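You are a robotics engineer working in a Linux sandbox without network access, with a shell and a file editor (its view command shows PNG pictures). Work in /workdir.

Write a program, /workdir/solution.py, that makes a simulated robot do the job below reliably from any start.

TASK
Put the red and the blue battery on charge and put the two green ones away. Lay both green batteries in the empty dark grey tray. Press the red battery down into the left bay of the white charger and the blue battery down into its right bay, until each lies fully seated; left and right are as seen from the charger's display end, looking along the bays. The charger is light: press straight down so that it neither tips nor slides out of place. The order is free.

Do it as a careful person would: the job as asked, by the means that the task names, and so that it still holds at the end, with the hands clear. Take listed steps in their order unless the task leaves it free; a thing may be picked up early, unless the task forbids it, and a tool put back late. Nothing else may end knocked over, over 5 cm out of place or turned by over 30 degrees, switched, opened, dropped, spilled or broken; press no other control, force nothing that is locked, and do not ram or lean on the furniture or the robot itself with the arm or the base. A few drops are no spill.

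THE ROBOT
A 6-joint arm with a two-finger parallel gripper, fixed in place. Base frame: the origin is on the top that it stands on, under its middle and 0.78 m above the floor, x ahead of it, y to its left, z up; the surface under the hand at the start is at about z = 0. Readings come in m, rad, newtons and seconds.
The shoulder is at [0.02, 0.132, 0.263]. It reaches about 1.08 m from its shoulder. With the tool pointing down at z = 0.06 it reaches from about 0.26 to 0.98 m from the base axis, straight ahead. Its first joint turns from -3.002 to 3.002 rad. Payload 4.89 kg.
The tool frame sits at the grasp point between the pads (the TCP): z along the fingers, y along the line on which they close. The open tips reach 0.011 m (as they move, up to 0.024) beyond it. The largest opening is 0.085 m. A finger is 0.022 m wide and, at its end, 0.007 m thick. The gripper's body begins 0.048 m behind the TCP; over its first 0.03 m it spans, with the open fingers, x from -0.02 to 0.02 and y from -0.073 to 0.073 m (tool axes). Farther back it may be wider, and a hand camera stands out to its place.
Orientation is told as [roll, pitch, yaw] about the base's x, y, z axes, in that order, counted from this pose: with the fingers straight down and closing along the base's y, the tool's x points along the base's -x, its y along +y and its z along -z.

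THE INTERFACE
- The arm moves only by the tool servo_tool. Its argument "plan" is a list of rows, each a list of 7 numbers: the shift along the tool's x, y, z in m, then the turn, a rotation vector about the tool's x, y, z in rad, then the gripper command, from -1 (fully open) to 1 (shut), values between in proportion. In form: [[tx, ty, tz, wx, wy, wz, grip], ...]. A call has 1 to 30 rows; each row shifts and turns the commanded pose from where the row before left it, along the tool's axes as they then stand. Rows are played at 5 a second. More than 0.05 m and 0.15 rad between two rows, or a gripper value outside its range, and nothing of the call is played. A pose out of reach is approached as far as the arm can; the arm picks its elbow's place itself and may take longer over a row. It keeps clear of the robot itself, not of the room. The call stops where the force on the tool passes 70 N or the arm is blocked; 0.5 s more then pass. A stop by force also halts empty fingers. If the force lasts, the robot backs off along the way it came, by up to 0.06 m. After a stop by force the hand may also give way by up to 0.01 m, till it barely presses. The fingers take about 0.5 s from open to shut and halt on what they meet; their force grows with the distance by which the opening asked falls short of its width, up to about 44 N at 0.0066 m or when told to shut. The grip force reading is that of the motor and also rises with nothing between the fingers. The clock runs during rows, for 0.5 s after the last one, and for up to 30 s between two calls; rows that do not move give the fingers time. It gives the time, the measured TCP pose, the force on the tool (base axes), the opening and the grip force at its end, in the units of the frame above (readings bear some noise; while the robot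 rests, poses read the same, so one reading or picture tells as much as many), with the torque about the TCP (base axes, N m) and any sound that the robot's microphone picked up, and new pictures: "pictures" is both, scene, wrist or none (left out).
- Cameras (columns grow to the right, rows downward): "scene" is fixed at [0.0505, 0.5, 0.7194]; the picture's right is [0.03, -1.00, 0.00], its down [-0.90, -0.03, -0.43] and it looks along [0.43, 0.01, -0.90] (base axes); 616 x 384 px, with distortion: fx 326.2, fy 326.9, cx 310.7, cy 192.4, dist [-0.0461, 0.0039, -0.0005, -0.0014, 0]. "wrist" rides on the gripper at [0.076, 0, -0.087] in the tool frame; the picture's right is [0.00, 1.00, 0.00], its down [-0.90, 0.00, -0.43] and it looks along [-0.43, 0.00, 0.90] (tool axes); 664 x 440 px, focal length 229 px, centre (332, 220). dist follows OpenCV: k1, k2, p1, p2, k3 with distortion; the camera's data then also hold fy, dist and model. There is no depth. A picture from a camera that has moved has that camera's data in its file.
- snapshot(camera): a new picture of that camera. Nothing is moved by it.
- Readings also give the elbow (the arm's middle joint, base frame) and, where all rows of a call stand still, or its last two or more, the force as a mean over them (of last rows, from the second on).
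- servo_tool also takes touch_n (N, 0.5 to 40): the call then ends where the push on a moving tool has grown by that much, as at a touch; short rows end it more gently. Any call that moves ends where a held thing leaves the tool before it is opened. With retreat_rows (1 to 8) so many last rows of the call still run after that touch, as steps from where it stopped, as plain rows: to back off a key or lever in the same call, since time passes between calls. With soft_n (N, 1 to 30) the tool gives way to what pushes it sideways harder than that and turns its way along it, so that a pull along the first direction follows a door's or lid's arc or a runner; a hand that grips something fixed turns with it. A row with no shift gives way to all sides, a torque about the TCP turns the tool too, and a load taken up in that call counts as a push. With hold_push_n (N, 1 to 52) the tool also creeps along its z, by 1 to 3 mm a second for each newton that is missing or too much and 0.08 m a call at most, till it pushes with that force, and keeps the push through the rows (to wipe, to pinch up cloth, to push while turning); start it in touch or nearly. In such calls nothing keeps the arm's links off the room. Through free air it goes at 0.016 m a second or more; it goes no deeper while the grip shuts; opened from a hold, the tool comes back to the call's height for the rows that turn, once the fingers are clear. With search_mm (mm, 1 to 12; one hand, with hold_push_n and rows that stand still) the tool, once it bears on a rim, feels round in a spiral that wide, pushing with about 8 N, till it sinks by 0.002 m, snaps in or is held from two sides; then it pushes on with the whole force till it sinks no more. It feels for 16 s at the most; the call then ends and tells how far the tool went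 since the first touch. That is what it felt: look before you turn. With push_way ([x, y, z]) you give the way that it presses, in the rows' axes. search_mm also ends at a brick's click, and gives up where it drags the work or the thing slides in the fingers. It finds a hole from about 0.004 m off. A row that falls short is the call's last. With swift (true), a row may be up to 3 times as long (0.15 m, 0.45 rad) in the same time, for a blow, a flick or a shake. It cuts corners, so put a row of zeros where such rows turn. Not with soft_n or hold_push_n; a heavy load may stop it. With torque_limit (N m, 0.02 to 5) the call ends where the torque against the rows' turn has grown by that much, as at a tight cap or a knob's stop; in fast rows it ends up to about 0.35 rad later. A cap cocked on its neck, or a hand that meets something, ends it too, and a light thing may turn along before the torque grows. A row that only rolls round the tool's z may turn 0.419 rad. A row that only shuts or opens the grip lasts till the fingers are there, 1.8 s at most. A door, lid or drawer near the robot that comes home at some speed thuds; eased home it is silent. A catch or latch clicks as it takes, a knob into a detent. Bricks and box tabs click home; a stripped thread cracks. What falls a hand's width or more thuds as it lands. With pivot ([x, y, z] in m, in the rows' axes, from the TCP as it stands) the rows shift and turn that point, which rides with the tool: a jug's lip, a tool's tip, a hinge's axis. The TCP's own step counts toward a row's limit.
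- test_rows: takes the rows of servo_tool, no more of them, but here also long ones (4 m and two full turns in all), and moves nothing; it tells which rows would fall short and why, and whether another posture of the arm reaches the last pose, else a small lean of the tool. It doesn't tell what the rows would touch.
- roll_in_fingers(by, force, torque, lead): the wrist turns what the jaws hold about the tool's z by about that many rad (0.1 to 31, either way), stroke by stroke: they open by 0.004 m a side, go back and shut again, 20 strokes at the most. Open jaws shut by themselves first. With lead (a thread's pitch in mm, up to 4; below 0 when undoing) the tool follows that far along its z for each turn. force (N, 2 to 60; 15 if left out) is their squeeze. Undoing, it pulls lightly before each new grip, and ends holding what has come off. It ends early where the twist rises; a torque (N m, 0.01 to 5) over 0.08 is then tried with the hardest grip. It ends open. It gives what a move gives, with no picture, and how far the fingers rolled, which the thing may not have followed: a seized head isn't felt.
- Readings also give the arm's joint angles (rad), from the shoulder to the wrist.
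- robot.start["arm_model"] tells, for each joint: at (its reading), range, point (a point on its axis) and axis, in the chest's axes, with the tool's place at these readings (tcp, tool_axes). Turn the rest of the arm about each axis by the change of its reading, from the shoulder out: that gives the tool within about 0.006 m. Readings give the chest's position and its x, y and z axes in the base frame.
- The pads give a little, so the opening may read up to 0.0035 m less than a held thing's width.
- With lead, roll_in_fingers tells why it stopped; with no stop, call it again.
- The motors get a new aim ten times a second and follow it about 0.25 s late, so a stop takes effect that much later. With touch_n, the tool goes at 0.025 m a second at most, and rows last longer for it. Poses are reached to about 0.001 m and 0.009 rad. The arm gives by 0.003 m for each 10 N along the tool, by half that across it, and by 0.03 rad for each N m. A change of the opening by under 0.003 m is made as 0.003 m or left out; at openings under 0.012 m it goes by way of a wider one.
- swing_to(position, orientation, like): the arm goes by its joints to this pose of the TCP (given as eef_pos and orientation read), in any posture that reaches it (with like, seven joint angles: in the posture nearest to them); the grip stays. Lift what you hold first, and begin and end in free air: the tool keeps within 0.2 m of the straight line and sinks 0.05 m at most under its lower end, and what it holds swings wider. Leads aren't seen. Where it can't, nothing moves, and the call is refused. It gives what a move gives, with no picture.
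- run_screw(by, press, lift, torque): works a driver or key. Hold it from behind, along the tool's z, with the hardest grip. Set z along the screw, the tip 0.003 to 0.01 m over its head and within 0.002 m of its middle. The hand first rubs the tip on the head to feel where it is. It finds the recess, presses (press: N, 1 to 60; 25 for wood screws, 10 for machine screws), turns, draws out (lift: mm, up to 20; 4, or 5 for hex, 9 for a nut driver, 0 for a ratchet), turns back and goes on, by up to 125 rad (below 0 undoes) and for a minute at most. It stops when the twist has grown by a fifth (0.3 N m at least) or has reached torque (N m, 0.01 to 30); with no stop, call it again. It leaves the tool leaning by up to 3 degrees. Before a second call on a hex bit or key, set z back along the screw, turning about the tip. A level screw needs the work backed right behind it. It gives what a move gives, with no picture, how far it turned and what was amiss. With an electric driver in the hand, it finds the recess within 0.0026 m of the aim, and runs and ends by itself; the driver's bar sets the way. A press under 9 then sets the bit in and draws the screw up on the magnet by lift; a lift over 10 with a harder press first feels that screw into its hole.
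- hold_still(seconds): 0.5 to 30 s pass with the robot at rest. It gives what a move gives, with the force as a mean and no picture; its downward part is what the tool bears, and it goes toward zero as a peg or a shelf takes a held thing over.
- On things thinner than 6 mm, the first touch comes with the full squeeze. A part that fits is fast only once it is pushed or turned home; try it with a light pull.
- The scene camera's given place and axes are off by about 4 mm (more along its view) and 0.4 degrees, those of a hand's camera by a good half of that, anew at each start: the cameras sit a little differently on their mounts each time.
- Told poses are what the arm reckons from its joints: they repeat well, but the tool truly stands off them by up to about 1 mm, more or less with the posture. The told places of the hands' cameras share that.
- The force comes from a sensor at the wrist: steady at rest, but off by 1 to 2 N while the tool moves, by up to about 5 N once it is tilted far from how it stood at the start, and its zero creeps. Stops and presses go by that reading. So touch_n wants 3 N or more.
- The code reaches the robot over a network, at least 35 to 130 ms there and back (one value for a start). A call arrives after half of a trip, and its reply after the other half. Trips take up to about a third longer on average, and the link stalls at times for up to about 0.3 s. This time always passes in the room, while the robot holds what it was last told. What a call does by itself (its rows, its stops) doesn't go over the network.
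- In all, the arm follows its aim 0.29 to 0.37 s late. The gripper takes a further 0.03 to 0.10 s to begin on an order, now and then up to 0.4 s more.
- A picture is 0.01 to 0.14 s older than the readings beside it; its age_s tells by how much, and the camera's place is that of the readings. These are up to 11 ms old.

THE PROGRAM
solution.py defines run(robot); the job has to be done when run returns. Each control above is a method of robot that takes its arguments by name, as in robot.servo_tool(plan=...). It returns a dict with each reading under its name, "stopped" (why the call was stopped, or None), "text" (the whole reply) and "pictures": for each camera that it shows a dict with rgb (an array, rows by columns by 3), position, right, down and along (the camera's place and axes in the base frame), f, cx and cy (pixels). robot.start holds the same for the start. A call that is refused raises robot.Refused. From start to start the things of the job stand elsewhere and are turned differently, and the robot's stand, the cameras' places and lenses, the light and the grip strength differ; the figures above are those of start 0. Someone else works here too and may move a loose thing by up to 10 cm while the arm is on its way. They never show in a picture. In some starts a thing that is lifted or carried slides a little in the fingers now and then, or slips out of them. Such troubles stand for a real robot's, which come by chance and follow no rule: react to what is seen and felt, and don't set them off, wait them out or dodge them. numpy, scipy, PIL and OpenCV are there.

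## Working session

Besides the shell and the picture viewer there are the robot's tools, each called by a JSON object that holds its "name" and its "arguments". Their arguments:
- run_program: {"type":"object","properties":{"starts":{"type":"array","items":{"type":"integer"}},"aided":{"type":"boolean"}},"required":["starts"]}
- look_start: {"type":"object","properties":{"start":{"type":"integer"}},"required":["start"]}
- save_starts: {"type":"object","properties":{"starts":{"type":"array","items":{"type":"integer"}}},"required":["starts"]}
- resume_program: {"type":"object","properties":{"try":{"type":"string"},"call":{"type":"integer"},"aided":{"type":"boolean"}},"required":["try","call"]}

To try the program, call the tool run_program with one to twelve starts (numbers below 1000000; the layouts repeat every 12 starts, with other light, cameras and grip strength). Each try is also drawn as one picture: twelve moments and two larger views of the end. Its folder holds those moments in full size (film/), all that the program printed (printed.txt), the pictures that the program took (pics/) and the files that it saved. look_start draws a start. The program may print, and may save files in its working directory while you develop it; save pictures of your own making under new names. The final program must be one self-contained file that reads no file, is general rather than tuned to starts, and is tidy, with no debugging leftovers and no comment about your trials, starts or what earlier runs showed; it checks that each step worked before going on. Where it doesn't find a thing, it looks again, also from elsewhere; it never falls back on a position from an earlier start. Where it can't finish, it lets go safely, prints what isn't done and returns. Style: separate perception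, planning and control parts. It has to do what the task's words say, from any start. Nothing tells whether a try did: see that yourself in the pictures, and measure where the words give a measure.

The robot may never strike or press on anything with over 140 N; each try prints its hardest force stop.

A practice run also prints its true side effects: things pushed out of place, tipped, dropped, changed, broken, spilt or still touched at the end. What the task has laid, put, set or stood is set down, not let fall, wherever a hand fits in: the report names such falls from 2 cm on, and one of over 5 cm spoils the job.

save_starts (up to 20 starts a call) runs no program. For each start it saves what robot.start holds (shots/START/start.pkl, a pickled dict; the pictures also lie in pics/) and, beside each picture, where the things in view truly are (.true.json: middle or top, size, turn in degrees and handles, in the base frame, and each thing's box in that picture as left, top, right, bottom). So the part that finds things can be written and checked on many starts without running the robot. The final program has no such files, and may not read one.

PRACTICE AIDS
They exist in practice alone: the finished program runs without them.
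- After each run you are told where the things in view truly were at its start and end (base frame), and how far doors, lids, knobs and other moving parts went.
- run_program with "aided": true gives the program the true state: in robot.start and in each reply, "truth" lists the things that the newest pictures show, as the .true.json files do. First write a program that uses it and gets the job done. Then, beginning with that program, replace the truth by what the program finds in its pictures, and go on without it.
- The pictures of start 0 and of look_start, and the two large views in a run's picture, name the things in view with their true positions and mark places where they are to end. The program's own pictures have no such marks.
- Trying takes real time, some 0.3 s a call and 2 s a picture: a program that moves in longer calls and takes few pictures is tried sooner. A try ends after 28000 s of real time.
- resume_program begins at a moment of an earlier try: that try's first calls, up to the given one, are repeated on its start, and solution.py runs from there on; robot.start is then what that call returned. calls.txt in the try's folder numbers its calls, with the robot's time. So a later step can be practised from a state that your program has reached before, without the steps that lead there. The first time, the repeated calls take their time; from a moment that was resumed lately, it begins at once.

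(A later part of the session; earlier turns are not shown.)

View /workdir/v/ends023.png

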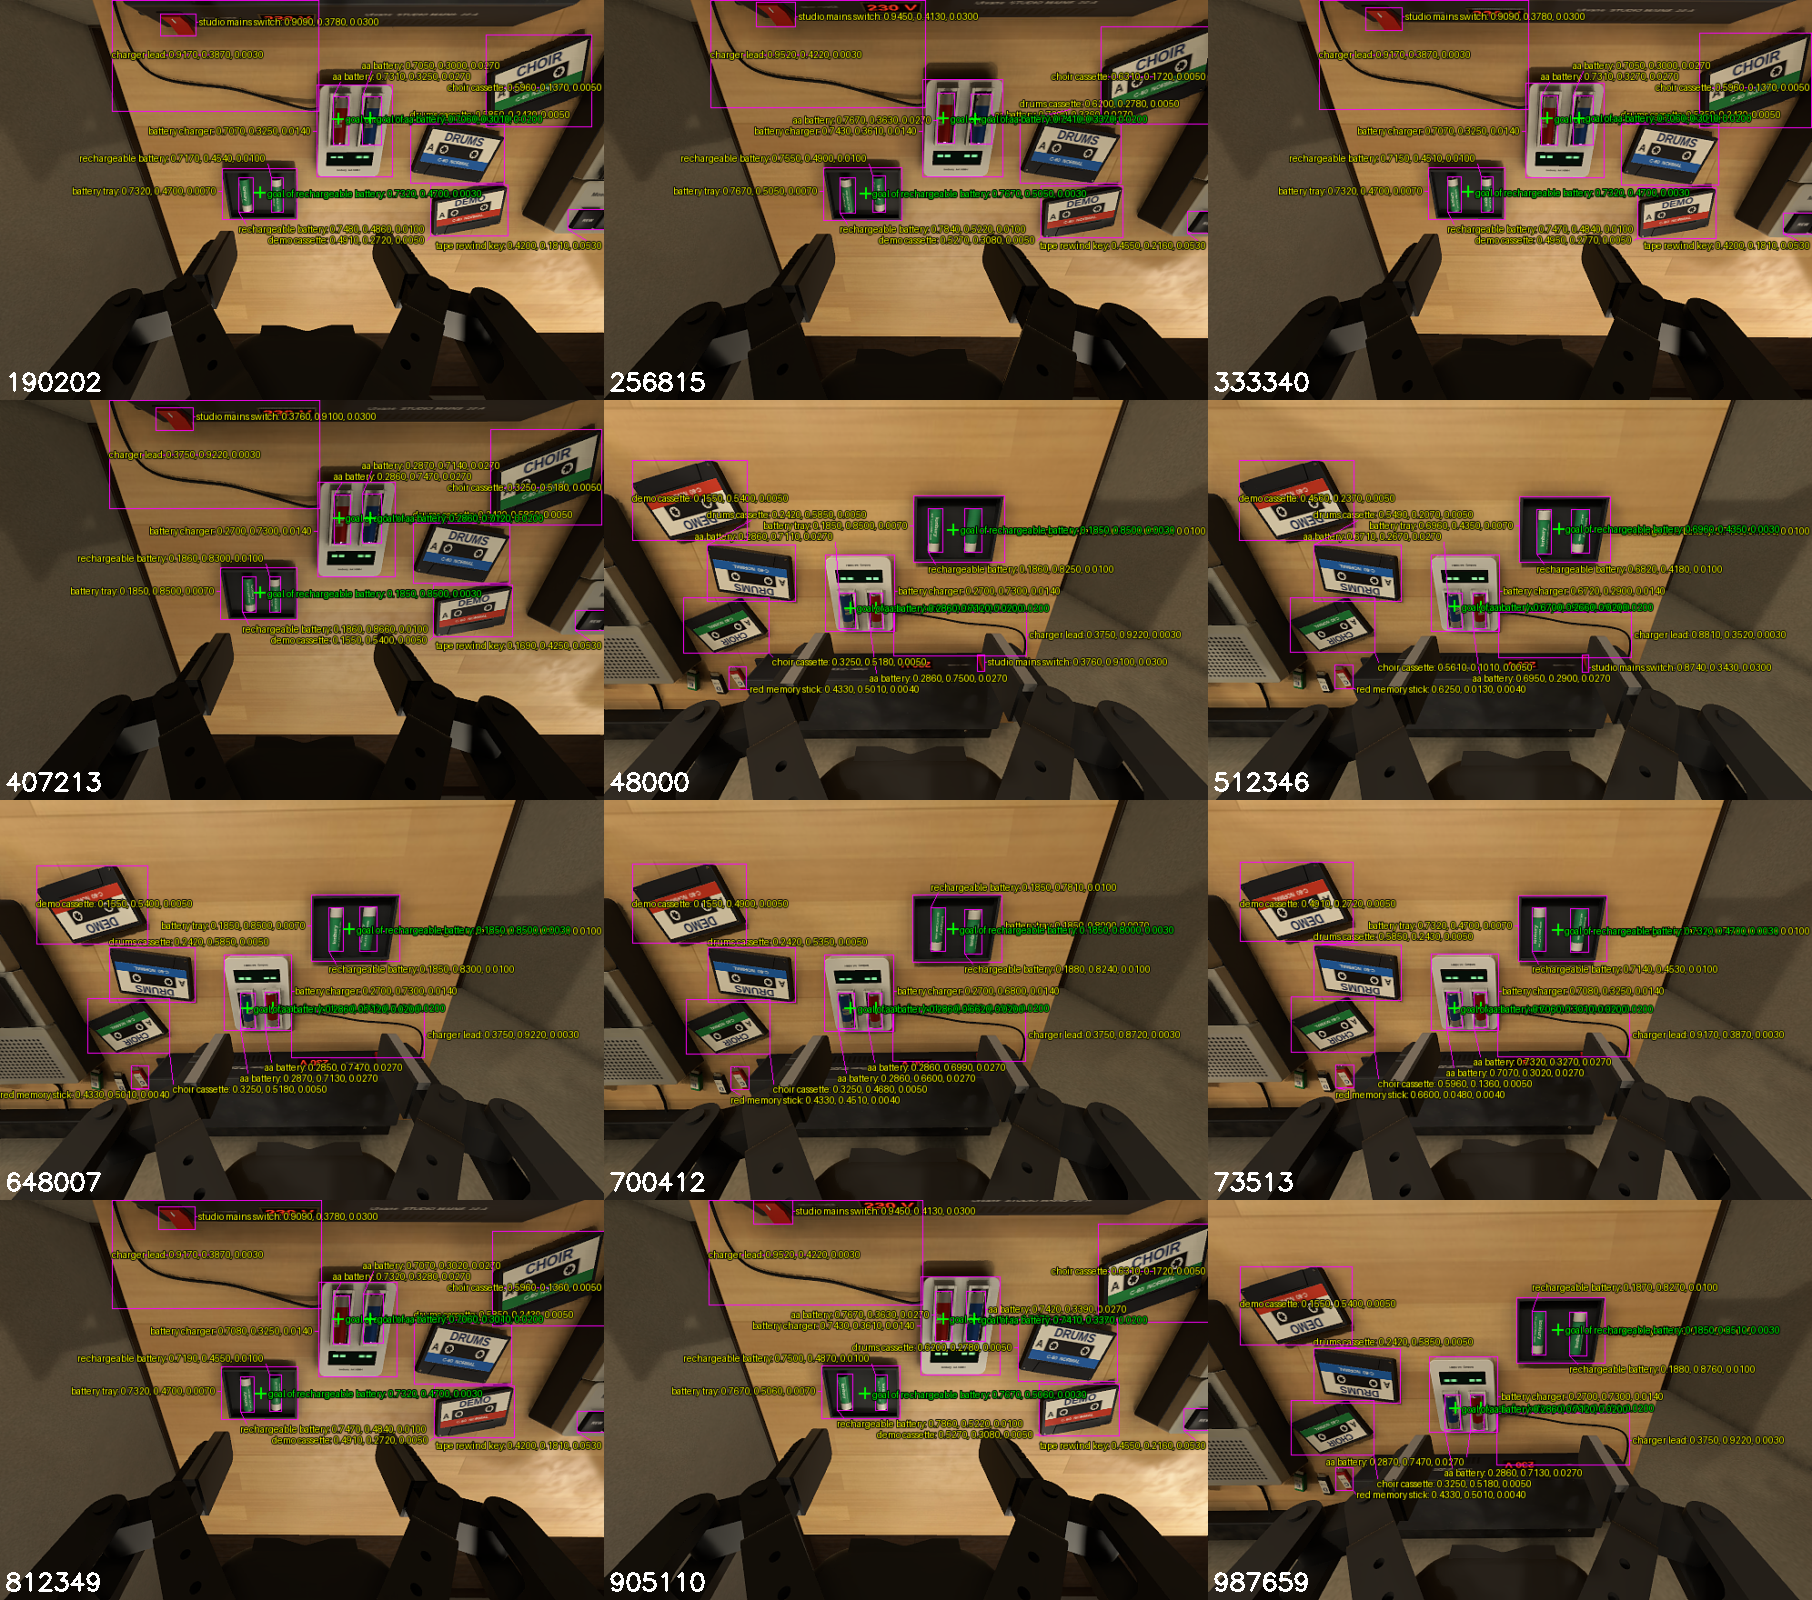

